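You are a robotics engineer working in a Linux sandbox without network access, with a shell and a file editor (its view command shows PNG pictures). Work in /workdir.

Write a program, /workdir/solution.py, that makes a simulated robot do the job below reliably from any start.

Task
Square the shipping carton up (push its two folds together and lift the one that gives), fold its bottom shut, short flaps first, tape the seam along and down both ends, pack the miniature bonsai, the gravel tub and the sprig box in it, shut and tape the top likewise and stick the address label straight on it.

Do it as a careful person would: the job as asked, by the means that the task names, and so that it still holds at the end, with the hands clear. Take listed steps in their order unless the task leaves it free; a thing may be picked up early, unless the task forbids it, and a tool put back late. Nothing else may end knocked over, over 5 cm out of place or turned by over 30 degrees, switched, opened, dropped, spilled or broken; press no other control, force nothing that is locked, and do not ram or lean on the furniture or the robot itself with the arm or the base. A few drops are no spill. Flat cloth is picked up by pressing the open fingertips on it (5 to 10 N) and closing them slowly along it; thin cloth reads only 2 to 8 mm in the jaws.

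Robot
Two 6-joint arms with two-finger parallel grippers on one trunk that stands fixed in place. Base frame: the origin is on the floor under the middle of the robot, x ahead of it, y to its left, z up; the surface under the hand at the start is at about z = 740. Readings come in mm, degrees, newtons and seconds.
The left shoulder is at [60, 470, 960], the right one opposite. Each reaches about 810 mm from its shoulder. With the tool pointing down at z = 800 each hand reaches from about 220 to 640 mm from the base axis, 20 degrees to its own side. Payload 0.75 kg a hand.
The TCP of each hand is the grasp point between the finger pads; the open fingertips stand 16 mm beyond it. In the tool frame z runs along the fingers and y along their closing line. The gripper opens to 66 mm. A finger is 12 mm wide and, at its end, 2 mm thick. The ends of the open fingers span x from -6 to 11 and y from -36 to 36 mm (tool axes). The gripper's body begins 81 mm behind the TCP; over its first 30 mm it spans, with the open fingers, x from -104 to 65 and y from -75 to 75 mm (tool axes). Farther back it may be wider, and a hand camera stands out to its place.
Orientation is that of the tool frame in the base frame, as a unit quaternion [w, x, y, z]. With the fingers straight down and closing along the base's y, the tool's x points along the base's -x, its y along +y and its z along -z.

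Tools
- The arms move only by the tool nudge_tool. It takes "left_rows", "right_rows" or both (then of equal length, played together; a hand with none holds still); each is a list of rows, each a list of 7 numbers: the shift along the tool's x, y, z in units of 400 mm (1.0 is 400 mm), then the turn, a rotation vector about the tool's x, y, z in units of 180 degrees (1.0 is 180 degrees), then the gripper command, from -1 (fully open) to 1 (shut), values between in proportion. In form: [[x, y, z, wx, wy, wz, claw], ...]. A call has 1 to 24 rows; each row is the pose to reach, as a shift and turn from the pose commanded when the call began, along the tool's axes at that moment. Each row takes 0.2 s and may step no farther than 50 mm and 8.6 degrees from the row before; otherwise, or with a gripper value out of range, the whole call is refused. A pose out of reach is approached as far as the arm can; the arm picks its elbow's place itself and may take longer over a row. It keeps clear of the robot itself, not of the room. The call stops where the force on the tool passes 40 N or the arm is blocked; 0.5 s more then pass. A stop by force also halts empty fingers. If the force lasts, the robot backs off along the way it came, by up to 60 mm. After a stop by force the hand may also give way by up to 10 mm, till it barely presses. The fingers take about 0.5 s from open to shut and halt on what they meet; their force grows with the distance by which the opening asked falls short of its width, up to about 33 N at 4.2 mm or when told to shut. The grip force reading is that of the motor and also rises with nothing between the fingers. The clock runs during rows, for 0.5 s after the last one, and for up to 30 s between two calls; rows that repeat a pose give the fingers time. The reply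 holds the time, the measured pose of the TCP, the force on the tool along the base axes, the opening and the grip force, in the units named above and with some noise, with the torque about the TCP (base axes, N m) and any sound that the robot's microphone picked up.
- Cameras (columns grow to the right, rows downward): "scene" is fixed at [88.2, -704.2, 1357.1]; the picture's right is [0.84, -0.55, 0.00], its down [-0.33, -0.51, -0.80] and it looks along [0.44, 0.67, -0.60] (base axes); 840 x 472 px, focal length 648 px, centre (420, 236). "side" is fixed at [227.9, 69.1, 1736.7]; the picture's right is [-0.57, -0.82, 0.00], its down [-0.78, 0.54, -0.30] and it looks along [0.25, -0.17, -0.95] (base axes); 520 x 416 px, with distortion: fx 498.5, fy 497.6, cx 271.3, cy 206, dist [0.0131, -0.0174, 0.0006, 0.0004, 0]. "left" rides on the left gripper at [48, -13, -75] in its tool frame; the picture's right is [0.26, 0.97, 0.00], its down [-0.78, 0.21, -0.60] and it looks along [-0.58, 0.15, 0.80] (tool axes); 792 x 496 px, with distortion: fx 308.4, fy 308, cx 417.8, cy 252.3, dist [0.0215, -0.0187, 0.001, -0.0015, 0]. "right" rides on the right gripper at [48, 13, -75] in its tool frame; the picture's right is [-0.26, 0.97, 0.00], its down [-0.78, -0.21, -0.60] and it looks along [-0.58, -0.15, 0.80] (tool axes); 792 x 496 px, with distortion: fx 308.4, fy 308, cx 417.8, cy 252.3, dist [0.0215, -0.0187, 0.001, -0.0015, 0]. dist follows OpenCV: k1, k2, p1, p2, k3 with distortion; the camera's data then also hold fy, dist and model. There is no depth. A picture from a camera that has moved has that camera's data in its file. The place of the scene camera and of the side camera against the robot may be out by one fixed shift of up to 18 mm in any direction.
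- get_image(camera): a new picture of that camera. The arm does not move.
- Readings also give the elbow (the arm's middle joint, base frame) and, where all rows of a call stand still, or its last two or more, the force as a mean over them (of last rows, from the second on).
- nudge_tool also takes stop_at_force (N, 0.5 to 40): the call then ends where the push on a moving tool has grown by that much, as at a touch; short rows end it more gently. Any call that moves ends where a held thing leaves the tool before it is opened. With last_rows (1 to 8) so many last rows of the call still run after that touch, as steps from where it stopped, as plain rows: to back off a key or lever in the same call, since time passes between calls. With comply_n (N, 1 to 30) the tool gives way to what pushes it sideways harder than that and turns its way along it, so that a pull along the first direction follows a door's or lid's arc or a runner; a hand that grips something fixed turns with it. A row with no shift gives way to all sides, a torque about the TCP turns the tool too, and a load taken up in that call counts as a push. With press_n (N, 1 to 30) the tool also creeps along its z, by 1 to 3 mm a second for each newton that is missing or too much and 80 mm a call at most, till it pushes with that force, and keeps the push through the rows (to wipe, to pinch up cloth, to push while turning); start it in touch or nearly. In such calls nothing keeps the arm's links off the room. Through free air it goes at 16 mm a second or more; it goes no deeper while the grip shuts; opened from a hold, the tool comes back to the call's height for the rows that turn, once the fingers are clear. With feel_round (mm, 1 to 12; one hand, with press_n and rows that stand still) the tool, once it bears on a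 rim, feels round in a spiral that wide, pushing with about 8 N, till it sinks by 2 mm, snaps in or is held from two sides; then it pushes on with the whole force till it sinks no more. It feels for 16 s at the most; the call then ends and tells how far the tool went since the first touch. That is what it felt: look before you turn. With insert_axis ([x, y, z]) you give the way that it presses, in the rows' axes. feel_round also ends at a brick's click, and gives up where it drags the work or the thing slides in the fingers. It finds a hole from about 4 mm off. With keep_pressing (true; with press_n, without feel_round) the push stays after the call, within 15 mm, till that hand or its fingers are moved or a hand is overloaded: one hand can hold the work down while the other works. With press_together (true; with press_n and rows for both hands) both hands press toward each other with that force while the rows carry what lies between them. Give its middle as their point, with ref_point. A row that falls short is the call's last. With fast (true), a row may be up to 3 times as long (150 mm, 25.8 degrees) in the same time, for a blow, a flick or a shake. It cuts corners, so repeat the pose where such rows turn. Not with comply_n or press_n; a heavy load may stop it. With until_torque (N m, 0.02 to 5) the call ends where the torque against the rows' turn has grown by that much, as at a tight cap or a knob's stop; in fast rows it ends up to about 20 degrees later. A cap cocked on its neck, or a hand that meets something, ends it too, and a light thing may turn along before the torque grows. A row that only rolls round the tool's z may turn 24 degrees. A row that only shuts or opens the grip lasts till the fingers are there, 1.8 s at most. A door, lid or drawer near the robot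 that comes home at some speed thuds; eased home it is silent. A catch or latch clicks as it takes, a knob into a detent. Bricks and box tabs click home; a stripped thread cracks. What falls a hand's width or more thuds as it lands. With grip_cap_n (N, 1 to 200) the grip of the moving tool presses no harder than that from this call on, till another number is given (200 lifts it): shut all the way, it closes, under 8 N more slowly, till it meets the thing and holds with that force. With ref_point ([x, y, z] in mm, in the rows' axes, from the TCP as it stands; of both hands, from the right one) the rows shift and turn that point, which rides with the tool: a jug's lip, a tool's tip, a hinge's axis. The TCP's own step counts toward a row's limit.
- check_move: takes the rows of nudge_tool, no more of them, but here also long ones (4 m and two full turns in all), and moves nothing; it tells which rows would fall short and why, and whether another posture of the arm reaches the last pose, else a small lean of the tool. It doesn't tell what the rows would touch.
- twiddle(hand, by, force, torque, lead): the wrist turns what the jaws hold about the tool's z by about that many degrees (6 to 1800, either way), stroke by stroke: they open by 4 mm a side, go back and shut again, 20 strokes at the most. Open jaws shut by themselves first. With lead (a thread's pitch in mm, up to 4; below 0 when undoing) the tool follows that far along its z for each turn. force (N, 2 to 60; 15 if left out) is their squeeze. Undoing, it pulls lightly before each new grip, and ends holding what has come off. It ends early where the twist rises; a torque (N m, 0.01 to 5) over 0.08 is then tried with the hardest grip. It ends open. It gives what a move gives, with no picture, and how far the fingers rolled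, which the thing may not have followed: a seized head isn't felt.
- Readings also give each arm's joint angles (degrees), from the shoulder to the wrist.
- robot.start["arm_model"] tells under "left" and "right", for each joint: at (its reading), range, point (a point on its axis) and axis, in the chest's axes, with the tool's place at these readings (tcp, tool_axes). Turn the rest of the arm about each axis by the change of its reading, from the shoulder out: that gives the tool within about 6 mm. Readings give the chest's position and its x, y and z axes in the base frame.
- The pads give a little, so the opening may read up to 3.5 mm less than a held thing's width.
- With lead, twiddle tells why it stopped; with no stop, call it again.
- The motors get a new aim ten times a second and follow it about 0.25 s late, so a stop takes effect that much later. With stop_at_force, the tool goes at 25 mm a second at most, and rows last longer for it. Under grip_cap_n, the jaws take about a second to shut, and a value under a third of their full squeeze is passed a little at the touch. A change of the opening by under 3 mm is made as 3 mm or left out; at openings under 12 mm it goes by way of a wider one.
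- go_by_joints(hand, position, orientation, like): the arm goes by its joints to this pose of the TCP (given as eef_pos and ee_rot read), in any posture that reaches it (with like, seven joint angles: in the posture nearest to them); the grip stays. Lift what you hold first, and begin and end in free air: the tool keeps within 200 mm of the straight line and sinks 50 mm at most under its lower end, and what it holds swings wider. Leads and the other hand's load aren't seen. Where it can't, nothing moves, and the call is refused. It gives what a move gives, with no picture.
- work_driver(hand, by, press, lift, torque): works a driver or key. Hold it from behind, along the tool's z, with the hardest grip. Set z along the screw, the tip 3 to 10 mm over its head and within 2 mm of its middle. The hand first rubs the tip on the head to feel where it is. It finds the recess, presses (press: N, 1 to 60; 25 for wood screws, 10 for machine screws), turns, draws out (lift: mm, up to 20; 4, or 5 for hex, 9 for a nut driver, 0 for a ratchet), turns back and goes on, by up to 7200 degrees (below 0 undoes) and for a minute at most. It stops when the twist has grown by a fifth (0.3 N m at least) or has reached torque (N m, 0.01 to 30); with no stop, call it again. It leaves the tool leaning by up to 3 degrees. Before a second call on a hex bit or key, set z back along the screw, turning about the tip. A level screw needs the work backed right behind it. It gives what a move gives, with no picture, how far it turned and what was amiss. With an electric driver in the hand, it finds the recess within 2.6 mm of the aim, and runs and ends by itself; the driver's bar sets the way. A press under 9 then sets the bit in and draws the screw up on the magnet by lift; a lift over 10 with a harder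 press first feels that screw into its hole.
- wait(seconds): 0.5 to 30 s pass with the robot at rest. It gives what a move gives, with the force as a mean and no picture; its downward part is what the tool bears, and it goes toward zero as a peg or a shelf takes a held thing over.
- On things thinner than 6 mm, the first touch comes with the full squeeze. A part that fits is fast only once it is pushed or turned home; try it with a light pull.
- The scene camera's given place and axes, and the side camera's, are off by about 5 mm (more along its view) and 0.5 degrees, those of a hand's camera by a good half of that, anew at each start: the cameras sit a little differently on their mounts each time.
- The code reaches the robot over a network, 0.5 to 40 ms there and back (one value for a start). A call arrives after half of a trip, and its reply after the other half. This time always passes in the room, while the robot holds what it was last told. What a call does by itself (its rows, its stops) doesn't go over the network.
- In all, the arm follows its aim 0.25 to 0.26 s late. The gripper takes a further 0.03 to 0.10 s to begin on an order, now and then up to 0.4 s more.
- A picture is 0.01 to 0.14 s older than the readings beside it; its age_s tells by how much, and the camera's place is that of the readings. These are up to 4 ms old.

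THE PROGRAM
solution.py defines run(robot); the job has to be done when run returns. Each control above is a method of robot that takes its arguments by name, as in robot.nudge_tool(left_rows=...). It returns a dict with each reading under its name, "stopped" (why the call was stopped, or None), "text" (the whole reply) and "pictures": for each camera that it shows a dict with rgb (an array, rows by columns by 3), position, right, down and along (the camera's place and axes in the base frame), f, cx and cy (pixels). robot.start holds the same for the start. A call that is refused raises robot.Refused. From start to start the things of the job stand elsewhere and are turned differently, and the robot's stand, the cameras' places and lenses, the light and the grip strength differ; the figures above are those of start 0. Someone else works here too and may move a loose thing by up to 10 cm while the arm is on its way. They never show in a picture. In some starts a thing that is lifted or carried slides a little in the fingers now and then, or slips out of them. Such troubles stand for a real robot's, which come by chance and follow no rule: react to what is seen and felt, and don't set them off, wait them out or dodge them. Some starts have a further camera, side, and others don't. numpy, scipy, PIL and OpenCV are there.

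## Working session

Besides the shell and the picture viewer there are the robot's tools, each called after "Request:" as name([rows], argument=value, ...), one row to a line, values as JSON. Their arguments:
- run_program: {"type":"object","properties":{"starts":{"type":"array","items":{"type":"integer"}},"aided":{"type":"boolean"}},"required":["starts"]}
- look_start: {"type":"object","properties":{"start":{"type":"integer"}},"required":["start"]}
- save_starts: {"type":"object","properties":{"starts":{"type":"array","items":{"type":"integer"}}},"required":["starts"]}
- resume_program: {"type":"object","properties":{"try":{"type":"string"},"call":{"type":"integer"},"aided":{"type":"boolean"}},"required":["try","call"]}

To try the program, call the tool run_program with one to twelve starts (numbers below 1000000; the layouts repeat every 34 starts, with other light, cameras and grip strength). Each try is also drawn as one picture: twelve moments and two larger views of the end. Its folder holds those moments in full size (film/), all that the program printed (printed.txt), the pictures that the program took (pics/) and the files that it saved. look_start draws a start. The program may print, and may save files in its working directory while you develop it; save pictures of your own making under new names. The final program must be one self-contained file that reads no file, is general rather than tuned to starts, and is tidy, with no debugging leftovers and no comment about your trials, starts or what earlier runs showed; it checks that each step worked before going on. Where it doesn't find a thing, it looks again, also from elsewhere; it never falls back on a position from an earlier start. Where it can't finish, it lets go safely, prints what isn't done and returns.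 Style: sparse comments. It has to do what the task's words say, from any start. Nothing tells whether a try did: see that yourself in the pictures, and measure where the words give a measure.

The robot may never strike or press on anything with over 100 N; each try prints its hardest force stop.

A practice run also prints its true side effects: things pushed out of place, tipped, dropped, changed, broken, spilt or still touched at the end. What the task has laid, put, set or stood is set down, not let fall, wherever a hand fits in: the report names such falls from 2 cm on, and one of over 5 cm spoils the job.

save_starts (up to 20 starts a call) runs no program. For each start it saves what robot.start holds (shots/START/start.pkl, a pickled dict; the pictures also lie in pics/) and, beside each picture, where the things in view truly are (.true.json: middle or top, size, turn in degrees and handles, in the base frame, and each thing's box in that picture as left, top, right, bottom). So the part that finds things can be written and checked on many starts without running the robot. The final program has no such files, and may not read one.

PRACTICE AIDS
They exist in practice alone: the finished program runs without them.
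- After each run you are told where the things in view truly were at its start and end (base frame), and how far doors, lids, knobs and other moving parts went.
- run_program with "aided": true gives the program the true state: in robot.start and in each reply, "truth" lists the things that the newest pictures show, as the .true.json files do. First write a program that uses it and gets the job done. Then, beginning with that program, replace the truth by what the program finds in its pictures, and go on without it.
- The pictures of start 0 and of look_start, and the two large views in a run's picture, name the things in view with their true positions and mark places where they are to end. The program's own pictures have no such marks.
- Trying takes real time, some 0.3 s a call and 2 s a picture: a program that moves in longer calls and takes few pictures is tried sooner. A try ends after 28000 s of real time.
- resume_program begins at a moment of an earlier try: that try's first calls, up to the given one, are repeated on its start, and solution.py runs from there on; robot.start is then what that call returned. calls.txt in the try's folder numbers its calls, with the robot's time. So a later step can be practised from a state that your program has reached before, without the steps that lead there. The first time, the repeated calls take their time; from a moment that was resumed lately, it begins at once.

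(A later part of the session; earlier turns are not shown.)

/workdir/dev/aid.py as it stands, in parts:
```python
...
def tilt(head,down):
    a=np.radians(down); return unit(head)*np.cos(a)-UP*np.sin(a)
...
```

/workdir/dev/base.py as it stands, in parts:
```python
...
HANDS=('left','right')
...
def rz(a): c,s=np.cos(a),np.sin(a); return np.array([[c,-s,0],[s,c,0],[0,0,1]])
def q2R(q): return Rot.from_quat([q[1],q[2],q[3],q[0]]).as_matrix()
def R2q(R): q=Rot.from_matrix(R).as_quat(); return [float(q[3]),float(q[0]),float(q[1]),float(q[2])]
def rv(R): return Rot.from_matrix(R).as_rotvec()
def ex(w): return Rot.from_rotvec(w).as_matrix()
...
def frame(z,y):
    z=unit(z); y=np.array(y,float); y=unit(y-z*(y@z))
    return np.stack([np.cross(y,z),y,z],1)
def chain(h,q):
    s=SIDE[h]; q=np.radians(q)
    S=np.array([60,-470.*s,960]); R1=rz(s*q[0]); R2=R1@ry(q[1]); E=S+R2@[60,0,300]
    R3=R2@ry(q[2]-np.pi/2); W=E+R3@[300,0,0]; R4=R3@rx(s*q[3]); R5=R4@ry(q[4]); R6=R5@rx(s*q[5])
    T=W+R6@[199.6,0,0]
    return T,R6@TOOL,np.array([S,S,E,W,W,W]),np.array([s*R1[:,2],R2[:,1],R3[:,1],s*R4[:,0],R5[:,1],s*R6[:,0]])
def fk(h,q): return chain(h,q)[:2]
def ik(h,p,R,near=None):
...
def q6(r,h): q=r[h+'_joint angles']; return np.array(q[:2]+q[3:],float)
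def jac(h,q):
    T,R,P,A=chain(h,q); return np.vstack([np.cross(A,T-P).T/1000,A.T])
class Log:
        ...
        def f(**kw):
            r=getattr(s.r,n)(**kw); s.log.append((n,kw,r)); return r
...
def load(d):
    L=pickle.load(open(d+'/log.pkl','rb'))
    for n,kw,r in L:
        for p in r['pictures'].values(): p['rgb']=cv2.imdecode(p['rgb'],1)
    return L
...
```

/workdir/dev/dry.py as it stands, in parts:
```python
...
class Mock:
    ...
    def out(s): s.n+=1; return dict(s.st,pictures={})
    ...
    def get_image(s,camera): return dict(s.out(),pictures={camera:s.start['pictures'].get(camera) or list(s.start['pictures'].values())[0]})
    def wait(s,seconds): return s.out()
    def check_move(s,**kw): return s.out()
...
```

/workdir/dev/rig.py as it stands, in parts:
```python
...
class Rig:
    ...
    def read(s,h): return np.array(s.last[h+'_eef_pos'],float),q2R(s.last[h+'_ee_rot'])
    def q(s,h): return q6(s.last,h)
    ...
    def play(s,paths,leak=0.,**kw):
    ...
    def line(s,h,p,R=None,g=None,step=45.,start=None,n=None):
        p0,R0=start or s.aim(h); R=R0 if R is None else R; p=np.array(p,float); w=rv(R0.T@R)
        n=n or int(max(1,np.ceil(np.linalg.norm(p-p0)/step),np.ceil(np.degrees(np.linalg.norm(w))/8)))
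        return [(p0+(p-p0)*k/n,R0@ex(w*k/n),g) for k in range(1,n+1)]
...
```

Request:
resume_program(try="027_start7", call=39, aided=true)

```text
start 7: the program ran to its end; ended at 81 s after 44 calls; force stops 1, the hardest at 41 N; side effects: post carton left bottom is still touched; post carton back bottom is still touched; picture: runs/028_start7/film.png
truly, at the start (base frame, mm): shipping carton middle [450.0, -55.0, 742.0], turned -90.0 degrees; miniature bonsai middle [456.0, 315.0, 783.0], turned -162.0 degrees; shipping carton inside top [400.0, -55.0, 818.0], turned -90.0 degrees; gravel tub middle [312.0, 283.0, 771.0], turned 174.0 degrees; sprig box middle [315.0, 152.0, 757.0], turned -12.0 degrees; address label middle [555.0, 220.0, 815.0], turned -90.0 degrees; shipping carton front bottom flap middle [356.0, -55.0, 742.0], turned to 0.0 degrees (shut 90.0, open 0.0); shipping carton left bottom flap middle [360.0, -20.0, 748.0], turned to 0.0 degrees (shut 90.0, open 0.0); shipping carton back bottom flap middle [356.0, -205.0, 751.0], turned to 0.0 degrees (shut 90.0, open 0.0); shipping carton left wall middle [450.0, -20.0, 748.0], turned to 2.0 degrees (shut 90.0, open 0.0); shipping carton back wall middle [450.0, -205.0, 751.0], turned to 178.0 degrees (shut 90.0, open 0.0); label feeder middle [581.0, 220.0, 777.0], turned -90.0 degrees; shipping carton left top flap middle [540.0, -20.0, 748.0], turned to 0.0 degrees (shut 90.0, open 0.0); shipping carton front top flap middle [544.0, -55.0, 742.0], turned to 0.0 degrees (shut 90.0, open 0.0); shipping carton back top flap middle [544.0, -205.0, 751.0], turned to 0.0 degrees (shut 90.0, open 0.0); red tape gun middle [464.0, -456.0, 769.0], turned 10.0 degrees
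truly, at the end (base frame, mm): shipping carton middle [478.0, -124.0, 790.0], turned -74.0 degrees; miniature bonsai middle [456.0, 315.0, 783.0], turned -162.0 degrees; shipping carton inside top [421.0, -105.0, 859.0], turned -74.0 degrees; gravel tub middle [312.0, 283.0, 771.0], turned 174.0 degrees; sprig box middle [315.0, 152.0, 757.0], turned -12.0 degrees; address label middle [555.0, 220.0, 815.0], turned -90.0 degrees; shipping carton back bottom flap middle [426.0, -265.0, 883.0], turned to -31.7 degrees (shut 90.0, open 0.0); shipping carton right bottom flap middle [436.0, -307.0, 874.0], turned to -0.1 degrees (shut 90.0, open 0.0); shipping carton front bottom flap middle [388.0, -150.0, 790.0], turned to -1.3 degrees (shut 90.0, open 0.0); shipping carton left bottom flap middle [382.0, -116.0, 780.0], turned to 1.6 degrees (shut 90.0, open 0.0); shipping carton left wall middle [468.0, -91.0, 781.0], turned to 2.0 degrees (shut 90.0, open 0.0); shipping carton back wall middle [513.0, -249.0, 865.0], turned to 178.0 degrees (shut 90.0, open 0.0); shipping carton right wall middle [523.0, -283.0, 874.0], turned to 2.0 degrees (shut 90.0, open 0.0); shipping carton front top flap middle [568.0, -98.0, 791.0], turned to 1.1 degrees (shut 90.0, open 0.0); shipping carton left top flap middle [555.0, -66.0, 781.0], turned to -0.7 degrees (shut 90.0, open 0.0); shipping carton back top flap middle [604.0, -224.0, 865.0], turned to -1.1 degrees (shut 90.0, open 0.0)
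truly, parts that move: shipping carton front bottom flap turns from 90 (shut) to 0 (open) degrees: 0 at the start, -1.7 to 0 on the way, -1.3 at the end; shipping carton left bottom flap turns from 90 (shut) to 0 (open) degrees: 0 at the start, 0 to 2 on the way, 1.6 at the end; shipping carton back bottom flap turns from 90 (shut) to 0 (open) degrees: 0 at the start, -35.8 to 0 on the way, -31.7 at the end; shipping carton left wall turns from 90 (shut) to 0 (open) degrees: 2 at the start, 2 to 2 on the way, 2 at the end; shipping carton back wall turns from 90 (shut) to 0 (open) degrees: 178 at the start, 178 to 178 on the way, 178 at the end; shipping carton left top flap turns from 90 (shut) to 0 (open) degrees: 0 at the start, -0.7 to 0 on the way, -0.7 at the end; shipping carton front top flap turns from 90 (shut) to 0 (open) degrees: 0 at the start, 0 to 1.1 on the way, 1.1 at the end; shipping carton back top flap turns from 90 (shut) to 0 (open) degrees: 0 at the start, -1.1 to 0 on the way, -1.1 at the end
```

```bash
cd /workdir; ./last; ./mo left,right,scene 5 320 - 3:
```

```text
/workdir/runs/028_start7
l #8 l:373,-135,789 e0,0,0 F5,-8,9 r:354,-289,801 e-2,3,-4 F0,1,-3 | kb-13.5 lb0.4 lw2.0  
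lin #13 l:407,-130,789 e0,0,0 F-6,-1,18 r:354,-289,802 e-2,3,-3 F0,0,-2 | kb-13.5 lb0.4 lw2.0  
pin #15 l:407,-129,787 e16,-15,50 F-5,-2,37 r:354,-289,802 e-1,3,-3 F0,1,-1 | kb-13.5 lb0.4 lw2.0  
  ! stopped in row 1 (left hand): the force on the tool passed its limit at 41 N (the readings are from after the stop); the commanded pose is now the measured one
rin #24 l:409,-130,791 e18,-15,53 F0,0,4 r:401,-286,765 e0,0,0 F-8,-4,15 | kb-13.5 fb-0.1 lb0.5 lw2.0  
grip #26 l:412,-128,791 e21,-14,53 F1,-1,2 r:401,-285,766 e0,1,0 F-7,-1,22 | kb-10.5 fb-0.1 ft0.3 lb0.5 lw2.0 rb4.2  
h15 #28 l:410,-129,791 e20,-15,53 F2,-2,2 r:400,-286,767 e-2,0,-13 F1,1,-8 | kb-11.5 fb-0.1 ft1.1 lb0.5 lt-0.6 lw2.0 rb5.3  
h30 #30 l:408,-132,793 e17,-17,55 F1,-2,4 r:402,-286,789 e-3,-2,-17 F1,2,-11 | kb-30.3 kt-1.1 fb-1.2 ft1.1 lb1.6 lt-0.7 lw2.0 rb-0.1  
h45 #32 l:408,-134,800 e17,-19,63 F0,1,7 r:404,-285,807 e-3,-4,-20 F2,2,-12 | kb-30.6 kt-1.1 fb-1.7 ft1.1 lb2.0 lt-0.7 lw2.0 rb-0.1  
h60 #34 l:409,-136,807 e18,-21,69 F-2,2,10 r:406,-284,824 e-2,-7,-21 F4,2,-12 | kb-31.0 kt-1.1 fb-1.7 ft1.1 lb2.0 lt-0.7 lw2.0 rb-0.1  
h80 #36 l:410,-138,815 e19,-23,77 F-3,5,13 r:406,-282,843 e-1,-12,-25 F3,1,-14 | kb-31.4 kt-1.1 fb-1.7 ft1.1 lb2.0 lt-0.7 lw2.0 rb-0.1  
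h100 #38 l:410,-140,822 e19,-25,84 F-5,7,18 r:403,-281,859 e-4,-20,-32 F2,-3,-16 | kb-31.8 kt-1.1 fb-1.7 ft1.1 lb2.0 lt-0.7 lw2.0 rb-0.1  
h120 #40 l:412,-140,829 e22,-26,92 F-5,9,21 r:408,-275,877 e-2,-27,-40 F2,-6,-18 | kb-31.7 kt-1.1 fb-1.3 ft1.1 lb1.6 lt-0.7 lw2.0 rb-0.1  
h140 #42 l:416,-141,838 e25,-26,100 F-6,13,25 r:412,-269,897 e3,-35,-48 F4,-8,-22 | kb-31.7 kt-1.1 fb-1.3 ft1.1 lb1.6 lt-0.7 lw2.0 rb-0.1  
/workdir/runs/028_start7 13 (600, 1600, 3)
```

View /workdir/tmp/m.png

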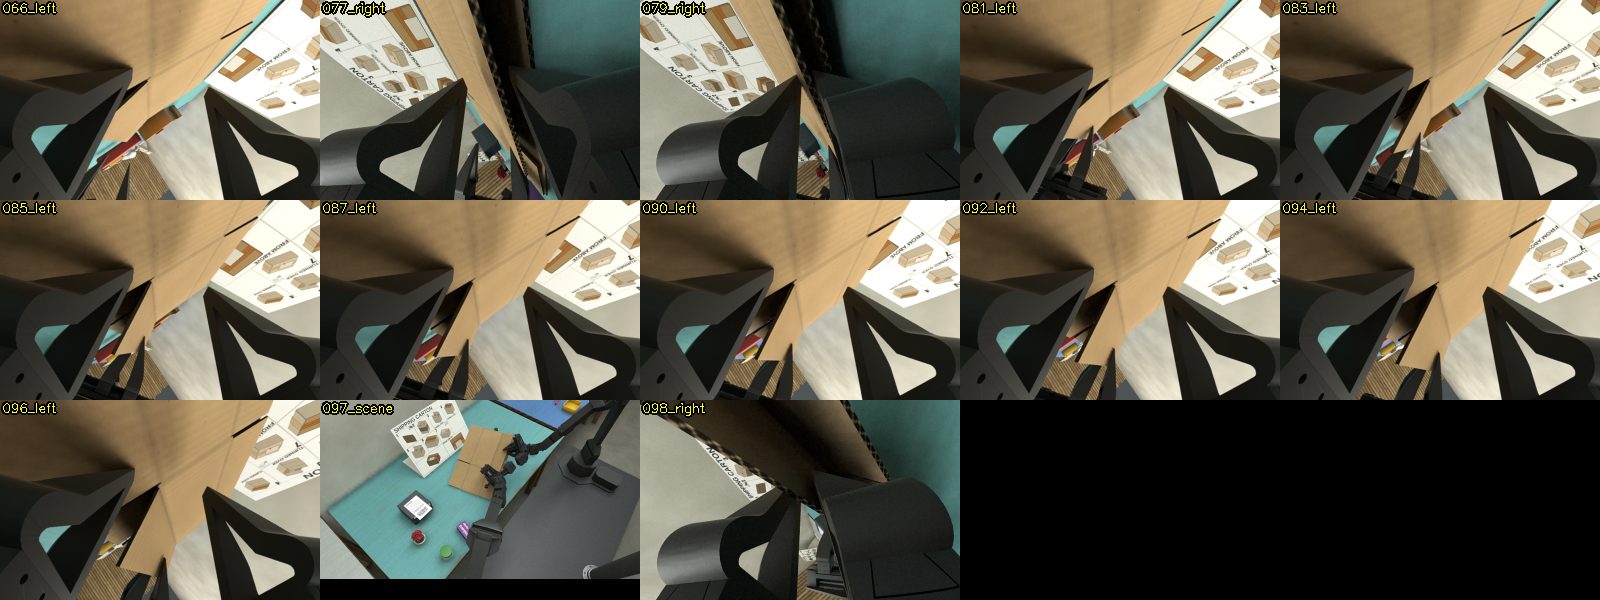

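```bash
cd /workdir; cat > tmp/fric.py <<'E'
import sys; exec(open('dev/base.py').read()); np.set_printoptions(suppress=True,linewidth=170,precision=2)
def steps(d):
    L=pickle.load(open(d+'/log.pkl','rb')); st=L[0][2]
    cmd={h:(np.array(st[h+'_eef_pos']),q2R(st[h+'_ee_rot'])) for h in HANDS}; q={h:q6(st,h) for h in HANDS}; out=[]
    for n,kw,r in L[1:]:
        if n!='nudge_tool':
            if n=='go_by_joints': h=kw['hand']; cmd[h]=(np.array(kw['position']),q2R(kw['orientation'])); q[h]=q6(r,h)
            continue
        for h in HANDS:
            rows=kw.get(h+'_rows')
            if not rows: continue
            p0,R0=cmd[h]; qs=[]; qq=q[h]
            for w in [[0]*6]+rows:
                p,R=p0+R0@np.array(w[:3])*400,R0@ex(np.array(w[3:6])*np.pi); t=ik(h,p,R,qq); qq=qq if t is None else t; qs.append(qq)
            cmd[h]=(p,R); qm=q6(r,h)
            if r['stopped'] or 'out of reach' in r['text']: cmd[h]=(np.array(r[h+'_eef_pos']),q2R(r[h+'_ee_rot']))
            else: out.append((h,np.array(qs),q[h],qm,np.r_[r[h+'_force'],r[h+'_torque']]))
            q[h]=qm
    return out
if __name__=='__main__':
    import matplotlib_free
E
sed -i '$d' tmp/fric.py; cat >> tmp/fric.py <<'E'
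    im=np.full((2*2*190,6*260,3),255,np.uint8)
    for k,d in enumerate(['runs/004_start7','runs/004_start1']):
        for h,qs,q0,qm,F in steps(d):
            e=qs[-1]-qm; tau=jac(h,qm).T@F
            for j in range(6):
                x=np.clip(qs[-1][j]-q0[j],-6,6); oy=(k*2+(h=='right'))*190+95; ox=j*260+130
                cv2.line(im,(ox-125,oy),(ox+125,oy),(200,200,200)); cv2.line(im,(ox,oy-90),(ox,oy+90),(200,200,200))
                for t in(-1,1): cv2.line(im,(ox-5,oy+t*60),(ox+5,oy+t*60),(0,0,0))
                last=np.sign(qs[-1][j]-qs[-2][j])
                cv2.circle(im,(int(ox+x*20),int(oy-np.clip(e[j],-1.5,1.5)*60)),2,(0,0,255) if last>0 else (255,0,0),-1)
    cv2.imwrite('tmp/m.png',im)
E
python3 tmp/fric.py; cat dev/x_cal.py | head -40
```

```text
def path_ok(h,p0,R0,q,p,R):
    w=rv(R0.T@R)
    for t in np.linspace(0,1,15):
        q=ik(h,p0+(p-p0)*t,R0@ex(w*t),q)
        if margin(q)<8 or abs(q[4])<15 or q[2]<25: return None
    return q
class B:
    def __init__(s,robot):
        s.r=robot; s.last=robot.start
        s.cmd={h:(np.array(s.last[h+'_eef_pos']),q2R(s.last[h+'_ee_rot'])) for h in HANDS}
        s.g={'left':-1,'right':-1}
    def move(s,h,p,R,g=None,step=40,**kw):
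        if g is not None: s.g[h]=g
        p=np.array(p,float)
        p0,R0=s.cmd[h]; w=rv(R0.T@R)
        n=int(max(1,np.ceil(np.linalg.norm(p-p0)/step),np.ceil(np.degrees(np.linalg.norm(w))/8)))
        rows=[[float(v) for v in list(R0.T@(p-p0)*k/n/400)+list(w*k/n/np.pi)+[s.g[h]]] for k in range(1,n+1)]
        s.last=s.r.nudge_tool(**{h+'_rows':rows},**kw)
        s.cmd[h]=(p,R); s.r.note(h=h,p=p,R=R)
        return s.last
def run(robot):
    robot=Log(robot); b=B(robot); rng=np.random.default_rng(1)
    T={t['name']:t for t in robot.start['truth']}
    C=np.array(T['shipping carton left wall']['pivot'])
    for h in ('right','left'):
        home=b.cmd[h]
        o='left' if h=='right' else 'right'
        b.move(o,[300,-SIDE[o]*400,1050],frame([0,0,-1],[0,1,0]))
        n=0
        while n<22:
            z=unit([rng.uniform(-.5,1),SIDE[h]*rng.uniform(-.4,1.5),-1]); a=rng.uniform(-2,2)+SIDE[h]*.7
            R=frame(z,[-np.sin(a),np.cos(a),0])
            look=R@unit([-0.3,-SIDE[h]*.12,0.95])
            if look[2]>-.6: continue
            p=C+rng.uniform(-25,25,3)*[1,1,0]-look*rng.uniform(240,340)-R@[48,13*SIDE[h],-75]
            if p[2]<860 or p[0]>C[0]+100 or p[0]<220: continue
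            if np.linalg.norm(rv(b.cmd[h][1].T@R))>2.2: continue
            if path_ok(h,*b.cmd[h],q6(b.last,h),p,R) is None: continue
            b.move(h,p,R,g=1); b.r.wait(seconds=0.5); b.r.get_image(camera=h); n+=1
        p,R=b.cmd[h]; b.move(h,[p[0],p[1]-SIDE[h]*60,1000],R)
```

View /workdir/tmp/m.png

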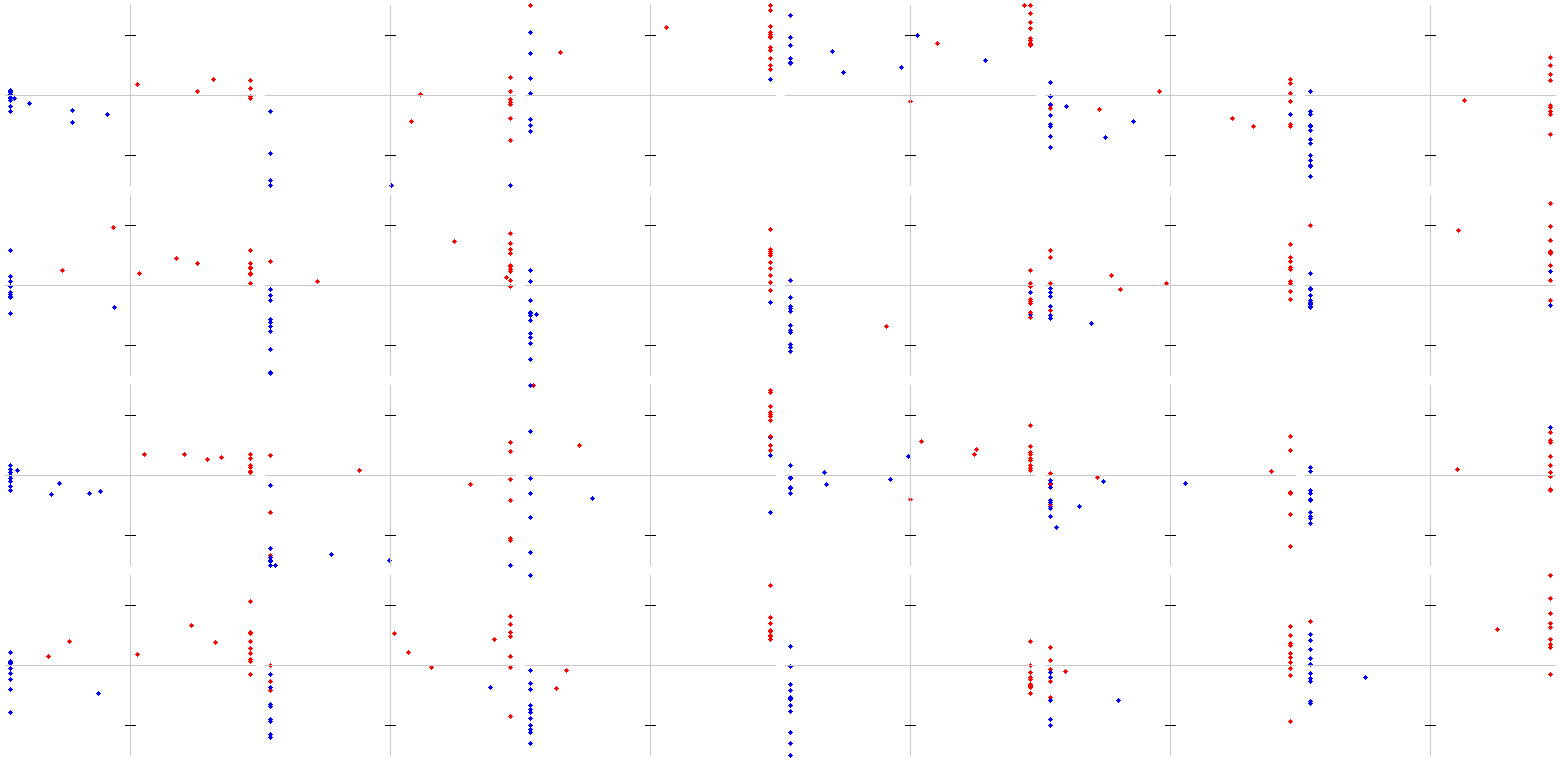

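```bash
cd /workdir; cat > dev/x_fr.py <<'E'
def main(b):
    rng=np.random.default_rng(0); rec=[]; keep=[]
    def go(h,q):
        p,R=fk(h,q); b.last=b.r.go_by_joints(hand=h,position=[float(x) for x in p],orientation=R2q(R),like=[float(x) for x in(q[0],q[1],0,*q[2:])]); b.cmd[h]=(p,R)
    Q=[np.array(q,float) for q in([15,10,95,0,70,20],[20,45,45,-40,50,-40],[10,-15,120,60,45,100])]
    for q0 in Q:
        for h in HANDS: go(h,q0)
        print(b.last['text'][:300].replace('\n','|')) if q0 is Q[0] else 0
        q=q0.copy()
        for i in range(45):
            amp=[4,1.5,.5][i%9//3]; q=np.clip(q+rng.uniform(-1,1,6)*amp,q0-6,q0+6)
            b.play({h:[fk(h,q)+(None,)] for h in HANDS}); a=b.last
            if i%5==0: b.wait(1.5)
            rec.append((q.copy(),a,b.last))
    pickle.dump([(q,*[{k:v for k,v in r.items() if k!='pictures'} for r in(a,c)]) for q,a,c in rec],open('rec.pkl','wb'))
    h='right'; go(h,Q[0]); go('left',np.array([-30,0,90,0,80,0.]))
    p0,R0=b.cmd[h]
    for y in(-330,-205,-80,0):
      for head in(0,35):
        for tl in(15,33,60):
            z=tilt([np.cos(np.radians(head)),np.sin(np.radians(head)),0],tl); res=[]
            for roll in(0,90,180,270):
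                R=frame(z,[0,1,0])@rz(np.radians(roll)); ok=None
                P=[np.array([x,y,780.]) for x in range(420,150,-15)]
                rows=[[float(v) for v in(*(R0.T@(p-p0)/400),*(rv(R0.T@R)/np.pi),-1)] for p in P]
                try: t=b.r.check_move(right_rows=rows)['text']
                except b.r.Refused as e: t=str(e)
                keep.append((y,head,tl,roll,t))
    pickle.dump(keep,open('keep.pkl','wb')); print(keep[30][-1][:900])
E
python3 - <<'E'
s=open('/workdir/dev/dry.py').read()
s=s.replace("    def wait(","    def go_by_joints(s,hand,position,orientation,like=None):\n        q=ik(hand,np.array(position),q2R(orientation),None if like is None else np.array(like[:2]+like[3:])); s.st[hand+'_eef_pos']=position; s.st[hand+'_ee_rot']=orientation; s.st[hand+'_joint angles']=[q[0],q[1],0,*q[2:]]; return s.out()\n    def wait(")
open('/workdir/dev/dry.py','w').write(s)
E
./mk dev/x_fr.py; python3 -c "
exec(open('dev/base.py').read())
for q in ([15,10,95,0,70,20],[20,45,45,-40,50,-40],[10,-15,120,60,45,100]): print(fk('right',np.array(q,float))[0])"
```

```text
dry ok, calls 266
[ 464.10178514 -361.72125301  968.53725997]
[ 735.29246468 -328.80509342 1012.57553935]
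[ 421.03041015 -282.22547202 1082.96717412]
```

```bash
cd /workdir; sed -i 's/\[20,45,45,-40,50,-40\]/[-12,45,45,-40,50,-40]/' dev/x_fr.py; ./mk dev/x_fr.py
```

```text
dry ok, calls 266
```

Request:
run_program(starts=[7])

```text
start 7: the program ran to its end; ended at 172 s after 266 calls; force stops 0; side effects: none; picture: runs/029_start7/film.png
truly, at the start (base frame, mm): shipping carton middle [450.0, -55.0, 742.0], turned -90.0 degrees; miniature bonsai middle [456.0, 315.0, 783.0], turned -162.0 degrees; shipping carton inside top [400.0, -55.0, 818.0], turned -90.0 degrees; gravel tub middle [312.0, 283.0, 771.0], turned 174.0 degrees; sprig box middle [315.0, 152.0, 757.0], turned -12.0 degrees; address label middle [555.0, 220.0, 815.0], turned -90.0 degrees; shipping carton front bottom flap middle [356.0, -55.0, 742.0], turned to 0.0 degrees (shut 90.0, open 0.0); shipping carton left bottom flap middle [360.0, -20.0, 748.0], turned to 0.0 degrees (shut 90.0, open 0.0); shipping carton back bottom flap middle [356.0, -205.0, 751.0], turned to 0.0 degrees (shut 90.0, open 0.0); shipping carton left wall middle [450.0, -20.0, 748.0], turned to 2.0 degrees (shut 90.0, open 0.0); shipping carton back wall middle [450.0, -205.0, 751.0], turned to 178.0 degrees (shut 90.0, open 0.0); label feeder middle [581.0, 220.0, 777.0], turned -90.0 degrees; shipping carton left top flap middle [540.0, -20.0, 748.0], turned to 0.0 degrees (shut 90.0, open 0.0); shipping carton front top flap middle [544.0, -55.0, 742.0], turned to 0.0 degrees (shut 90.0, open 0.0); shipping carton back top flap middle [544.0, -205.0, 751.0], turned to 0.0 degrees (shut 90.0, open 0.0); red tape gun middle [464.0, -456.0, 769.0], turned 10.0 degrees
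truly, at the end (base frame, mm): shipping carton middle [450.0, -55.0, 742.0], turned -90.0 degrees; miniature bonsai middle [456.0, 315.0, 783.0], turned -162.0 degrees; shipping carton inside top [400.0, -55.0, 818.0], turned -90.0 degrees; gravel tub middle [312.0, 283.0, 771.0], turned 174.0 degrees; sprig box middle [315.0, 152.0, 757.0], turned -12.0 degrees; address label middle [555.0, 220.0, 815.0], turned -90.0 degrees; red tape gun middle [464.0, -456.0, 769.0], turned 10.0 degrees; shipping carton right wall middle [450.0, -240.0, 744.0], turned to 2.0 degrees (shut 90.0, open 0.0); shipping carton right top flap middle [540.0, -240.0, 744.0], turned to -0.0 degrees (shut 90.0, open 0.0); shipping carton back wall middle [450.0, -205.0, 751.0], turned to 178.0 degrees (shut 90.0, open 0.0); shipping carton back top flap middle [544.0, -205.0, 751.0], turned to 0.0 degrees (shut 90.0, open 0.0); shipping carton back bottom flap middle [356.0, -205.0, 751.0], turned to 0.0 degrees (shut 90.0, open 0.0); shipping carton front top flap middle [544.0, -55.0, 742.0], turned to 0.0 degrees (shut 90.0, open 0.0); shipping carton front bottom flap middle [356.0, -55.0, 742.0], turned to 0.0 degrees (shut 90.0, open 0.0); shipping carton left wall middle [450.0, -20.0, 748.0], turned to 2.0 degrees (shut 90.0, open 0.0); shipping carton left top flap middle [540.0, -20.0, 748.0], turned to 0.0 degrees (shut 90.0, open 0.0)
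truly, parts that move: shipping carton front bottom flap turns from 90 (shut) to 0 (open) degrees: 0 at the start, 0 to 0 on the way, 0 at the end; shipping carton left bottom flap turns from 90 (shut) to 0 (open) degrees: 0 at the start, 0 to 0 on the way, 0 at the end; shipping carton back bottom flap turns from 90 (shut) to 0 (open) degrees: 0 at the start, 0 to 0 on the way, 0 at the end; shipping carton left wall turns from 90 (shut) to 0 (open) degrees: 2 at the start, 2 to 2 on the way, 2 at the end; shipping carton back wall turns from 90 (shut) to 0 (open) degrees: 178 at the start, 178 to 178 on the way, 178 at the end; shipping carton left top flap turns from 90 (shut) to 0 (open) degrees: 0 at the start, 0 to 0 on the way, 0 at the end; shipping carton front top flap turns from 90 (shut) to 0 (open) degrees: 0 at the start, 0 to 0 on the way, 0 at the end; shipping carton back top flap turns from 90 (shut) to 0 (open) degrees: 0 at the start, 0 to 0 on the way, 0 at the end
```

```bash
cd /workdir; ./last 1 900; cat > tmp/fr2.py <<'E'
import sys,glob; exec(open('dev/base.py').read()); np.set_printoptions(suppress=True,linewidth=170,precision=2)
rec=pickle.load(open(sorted(glob.glob('runs/*/rec.pkl'))[-1],'rb'))
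im=np.full((6*140,6*260,3),255,np.uint8)
for g in range(3):
  for hi,h in enumerate(HANDS):
    r=rec[g*45:g*45+45]; qc=np.array([x[0] for x in r]); qm=np.array([q6(x[1],h) for x in r]); e=qc-qm; dm=np.diff(qm,axis=0)
    print(g,h,'creep',np.abs(np.array([q6(x[2],h)-q6(x[1],h) for x in r[::5]])).max(0))
    for j in range(6):
        oy=(g*2+hi)*140+70; ox=j*260+130
        cv2.line(im,(ox-125,oy),(ox+125,oy),(200,200,200)); cv2.line(im,(ox,oy-65),(ox,oy+65),(200,200,200))
        for t in(-1,1): cv2.line(im,(ox-5,oy+t*40),(ox+5,oy+t*40),(0,0,0))
        for a,c in zip(dm[:,j],e[1:,j]): cv2.circle(im,(int(ox+a*30),int(oy-np.clip(c,-1.7,1.7)*40)),2,(0,0,255),-1)
cv2.imwrite('tmp/m.png',im)
E
python3 tmp/fr2.py
```

```text
/workdir/runs/029_start7
t: 2.6|left_eef_pos: [462.9, 361.1, 956.6]|left_ee_rot: [0.027, -0.044, 0.999, -0.009]|left_force: [5.1, -1.3, -0.1]|left_torque: [0.03, 0.07, 0.04]|left_opening: 65.9|left_grasp_force: 0.0|left_joint angles: [15.1, 11.6, 0.0, 95.1, 0.0, 70.0, 20.1]|left_elbow: [174.0, 438.9, 1242.1]|right_eef_pos: 
right hand would fall short: row 1, 2, 3, 4, 5, 6, 7, 8, 9, 10, 11, 12, 13, 14, 15, 16, 17, 18 (row 1: joint 4 at its end (1 is at the shoulder); short by 85.0 mm and 59.0 degrees; no clear posture reaches the last pose from here)
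0 left creep [0.1 0.1 0.2 0.1 0.1 0.2]
0 right creep [0.1 0.1 0.2 0.1 0.2 0.1]
1 left creep [0.1 0.1 0.3 0.2 0.2 0.1]
1 right creep [0.1 0.2 0.4 0.1 0.5 0.2]
2 left creep [0.1 0.2 0.2 0.3 0.2 0.1]
2 right creep [0.1 0.1 0.1 0.3 0.2 0. ]
```

View /workdir/tmp/m.png

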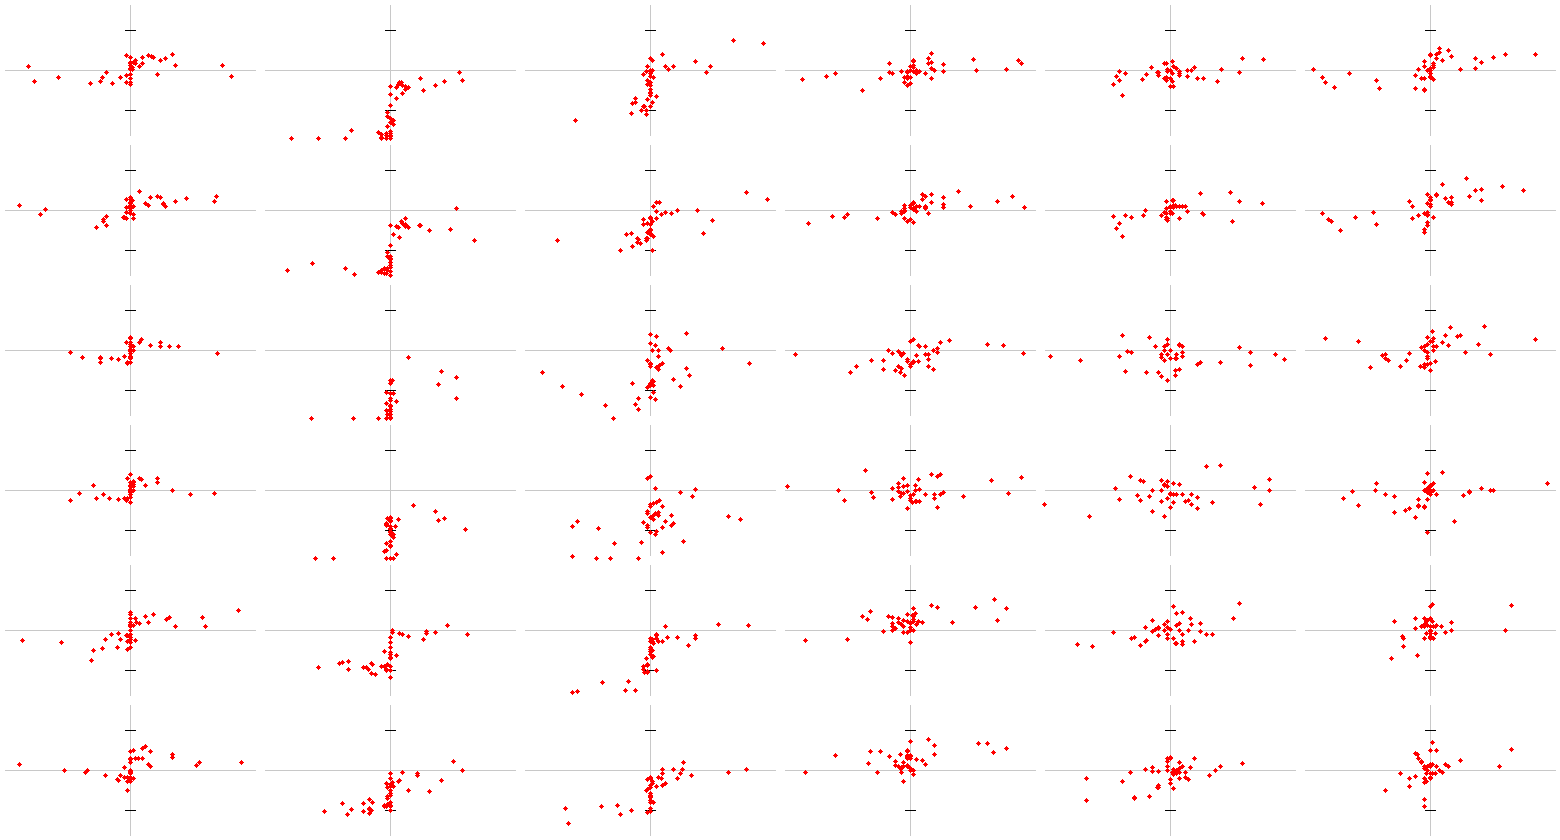

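```bash
cd /workdir
cat > tmp/fr3.py <<'E'
import sys,glob,re; exec(open('dev/base.py').read()); np.set_printoptions(suppress=True,linewidth=170,precision=3)
from scipy.optimize import least_squares
rec=pickle.load(open('runs/029_start7/rec.pkl','rb'))
def grav(h,q):
    T,R,P,A=chain(h,q); S,E,W=P[0],P[2],P[3]; t=np.zeros(6)
    for m,c,n in((.8,S+.68*(E-S),2),(.75,E+.6*(W-E),3),(.95,W+.5*(T-W),6)):
        t[:n]+=np.cross(c-P[:n],[0,0,-9.81*m/1000]).__mul__(A[:n]).sum(1)
    return t
for h in HANDS:
    qc=np.array([x[0] for x in rec]); qm=np.array([ik(h,np.array(x[1][h+'_eef_pos']),q2R(x[1][h+'_ee_rot']),x[0]) for x in rec]); G=np.array([grav(h,q) for q in qc])
    qr=np.array([q6(x[1],h) for x in rec]); print(h,'ik-read',(qm-qr).mean(0),(qm-qr).std(0)); print('G',G[[5,50,100]].round(1).tolist())
    for j in range(6):
        def res(x):
            sag=x[0]*G[:,j]; f=x[1]+x[2]*np.abs(G[:,j]); i=np.array([k for k in range(1,135) if k%45])
            return np.clip(qm[i-1,j],qc[i,j]+sag[i]-f[i],qc[i,j]+sag[i]+f[i])-qm[i,j]
        x=least_squares(lambda x:np.r_[res(x),x[0]*.3,x[2]*.3],[0,.2,0],loss='soft_l1',f_scale=.2).x; print(j,x,res(x).std().round(2))
    W=np.array([jac(h,q).T@np.r_[x[1][h+'_force'],x[1][h+'_torque']] for q,x in zip(qm,rec)]); e=np.radians(qc-qm)
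    for j in range(6):
        A=np.c_[e[:,j],G[:,j]]; c=np.linalg.lstsq(A,W[:,j],rcond=None)[0]; print(' tau~',j,c,(A@c-W[:,j]).std().round(2),W[:,j].std().round(2),end=';')
    print()
for y,head,tl,roll,t in pickle.load(open('runs/029_start7/keep.pkl','rb')):
    m=re.search(r'row (\d+): ([^;]*);',t)
    if m and 'body' in m[2]:
        x=420-15*(int(m[1])-1); z=np.array([np.cos(np.radians(head))*np.cos(np.radians(tl)),np.sin(np.radians(head))*np.cos(np.radians(tl)),-np.sin(np.radians(tl))]); print(y,head,tl,roll,x,(np.array([x,y,780])-200*z).round(),end=' | ')
E
python3 tmp/fr3.py
```

```text
left ik-read [ 0.002 -0.092  0.121 -0.024 -0.073  0.065] [0.041 0.051 0.083 0.079 0.088 0.088]
G [[0.0, 6.1, 4.2, 0.0, 0.1, 0.0], [0.0, 10.4, 4.7, 0.4, 0.4, 0.0], [0.0, 3.7, 4.4, -0.6, 0.0, -0.0]]
0 [0.    0.243 0.   ] 0.11
1 [0.135 0.223 0.062] 0.13
2 [ 0.175  0.969 -0.082] 0.23
3 [0.524 0.123 0.013] 0.18
4 [ 0.104  0.097 -0.071] 0.23
5 [0.    0.267 0.   ] 0.2
 tau~ 0 [-4.715  0.   ] 0.41 0.41; tau~ 1 [-30.708  -0.054] 0.54 0.6; tau~ 2 [-79.124  -0.212] 0.68 0.98; tau~ 3 [-2.975 -0.041] 0.17 0.17; tau~ 4 [-20.889  -0.15 ] 0.63 0.64; tau~ 5 [-5.631e+00  2.128e+13] 0.04 0.05;
right ik-read [ 0.011 -0.072  0.103  0.005 -0.055  0.041] [0.041 0.046 0.072 0.085 0.086 0.086]
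G [[0.0, 6.1, 4.2, 0.0, 0.1, 0.0], [0.0, 10.4, 4.7, 0.4, 0.4, 0.0], [0.0, 3.7, 4.4, -0.6, 0.0, -0.0]]
0 [0.    0.217 0.   ] 0.11
1 [0.133 0.235 0.051] 0.14
2 [ 0.148 -0.05   0.117] 0.28
3 [ 0.387  0.144 -0.073] 0.19
4 [ 0.162  0.181 -0.179] 0.24
5 [0.    0.267 0.   ] 0.25
 tau~ 0 [-2.079  0.   ] 0.38 0.38; tau~ 1 [-38.158  -0.07 ] 0.5 0.6; tau~ 2 [-61.376  -0.17 ] 0.7 0.85; tau~ 3 [-8.332 -0.094] 0.16 0.17; tau~ 4 [-22.574  -0.02 ] 0.53 0.54; tau~ 5 [-3.74 -0.  ] 0.04 0.05;
-330 0 15 270 375 [ 182. -330.  832.] | -330 0 33 270 315 [ 147. -330.  889.] | -330 0 60 0 270 [ 170. -330.  953.] | -330 0 60 270 285 [ 185. -330.  953.] | -330 35 15 90 360 [ 202. -441.  832.] | -330 35 15 180 360 [ 202. -441.  832.] | -330 35 33 0 315 [ 178. -426.  889.] | -330 35 33 90 315 [ 178. -426.  889.] | -330 35 33 180 330 [ 193. -426.  889.] | -330 35 60 0 255 [ 173. -387.  953.] | -330 35 60 90 270 [ 188. -387.  953.] | -330 35 60 180 315 [ 233. -387.  953.] | -205 0 15 0 375 [ 182. -205.  832.] | -205 0 15 270 375 [ 182. -205.  832.] | -205 0 33 0 315 [ 147. -205.  889.] | -205 0 33 270 315 [ 147. -205.  889.] | -205 0 60 0 270 [ 170. -205.  953.] | -205 0 60 270 285 [ 185. -205.  953.] | -205 35 15 0 360 [ 202. -316.  832.] | -205 35 15 270 360 [ 202. -316.  832.] | -205 35 33 270 300 [ 163. -301.  889.] | -205 35 60 0 255 [ 173. -262.  953.] | -205 35 60 270 270 [ 188. -262.  953.] | -80 0 15 0 390 [197. -80. 832.] | -80 0 15 270 390 [197. -80. 832.] | -80 0 33 0 330 [162. -80. 889.] | -80 0 33 270 330 [162. -80. 889.] | -80 0 60 0 270 [170. -80. 953.] | -80 0 60 270 285 [185. -80. 953.] | -80 35 15 270 360 [ 202. -191.  832.] | -80 35 33 270 300 [ 163. -176.  889.] | -80 35 60 0 255 [ 173. -137.  953.] | -80 35 60 270 270 [ 188. -137.  953.] | 0 0 15 0 390 [197.   0. 832.] | 0 0 15 270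 390 [197.   0. 832.] | 0 0 33 0 330 [162.   0. 889.] | 0 0 33 270 330 [162.   0. 889.] | 0 0 60 0 270 [170.   0. 953.] | 0 0 60 270 285 [185.   0. 953.] | 0 35 15 0 360 [ 202. -111.  832.] | 0 35 15 270 360 [ 202. -111.  832.] | 0 35 33 0 300 [163. -96. 889.] | 0 35 33 90 285 [148. -96. 889.] | 0 35 33 270 300 [163. -96. 889.] | 0 35 60 0 255 [173. -57. 953.] | 0 35 60 270 270 [188. -57. 953.] | 
```

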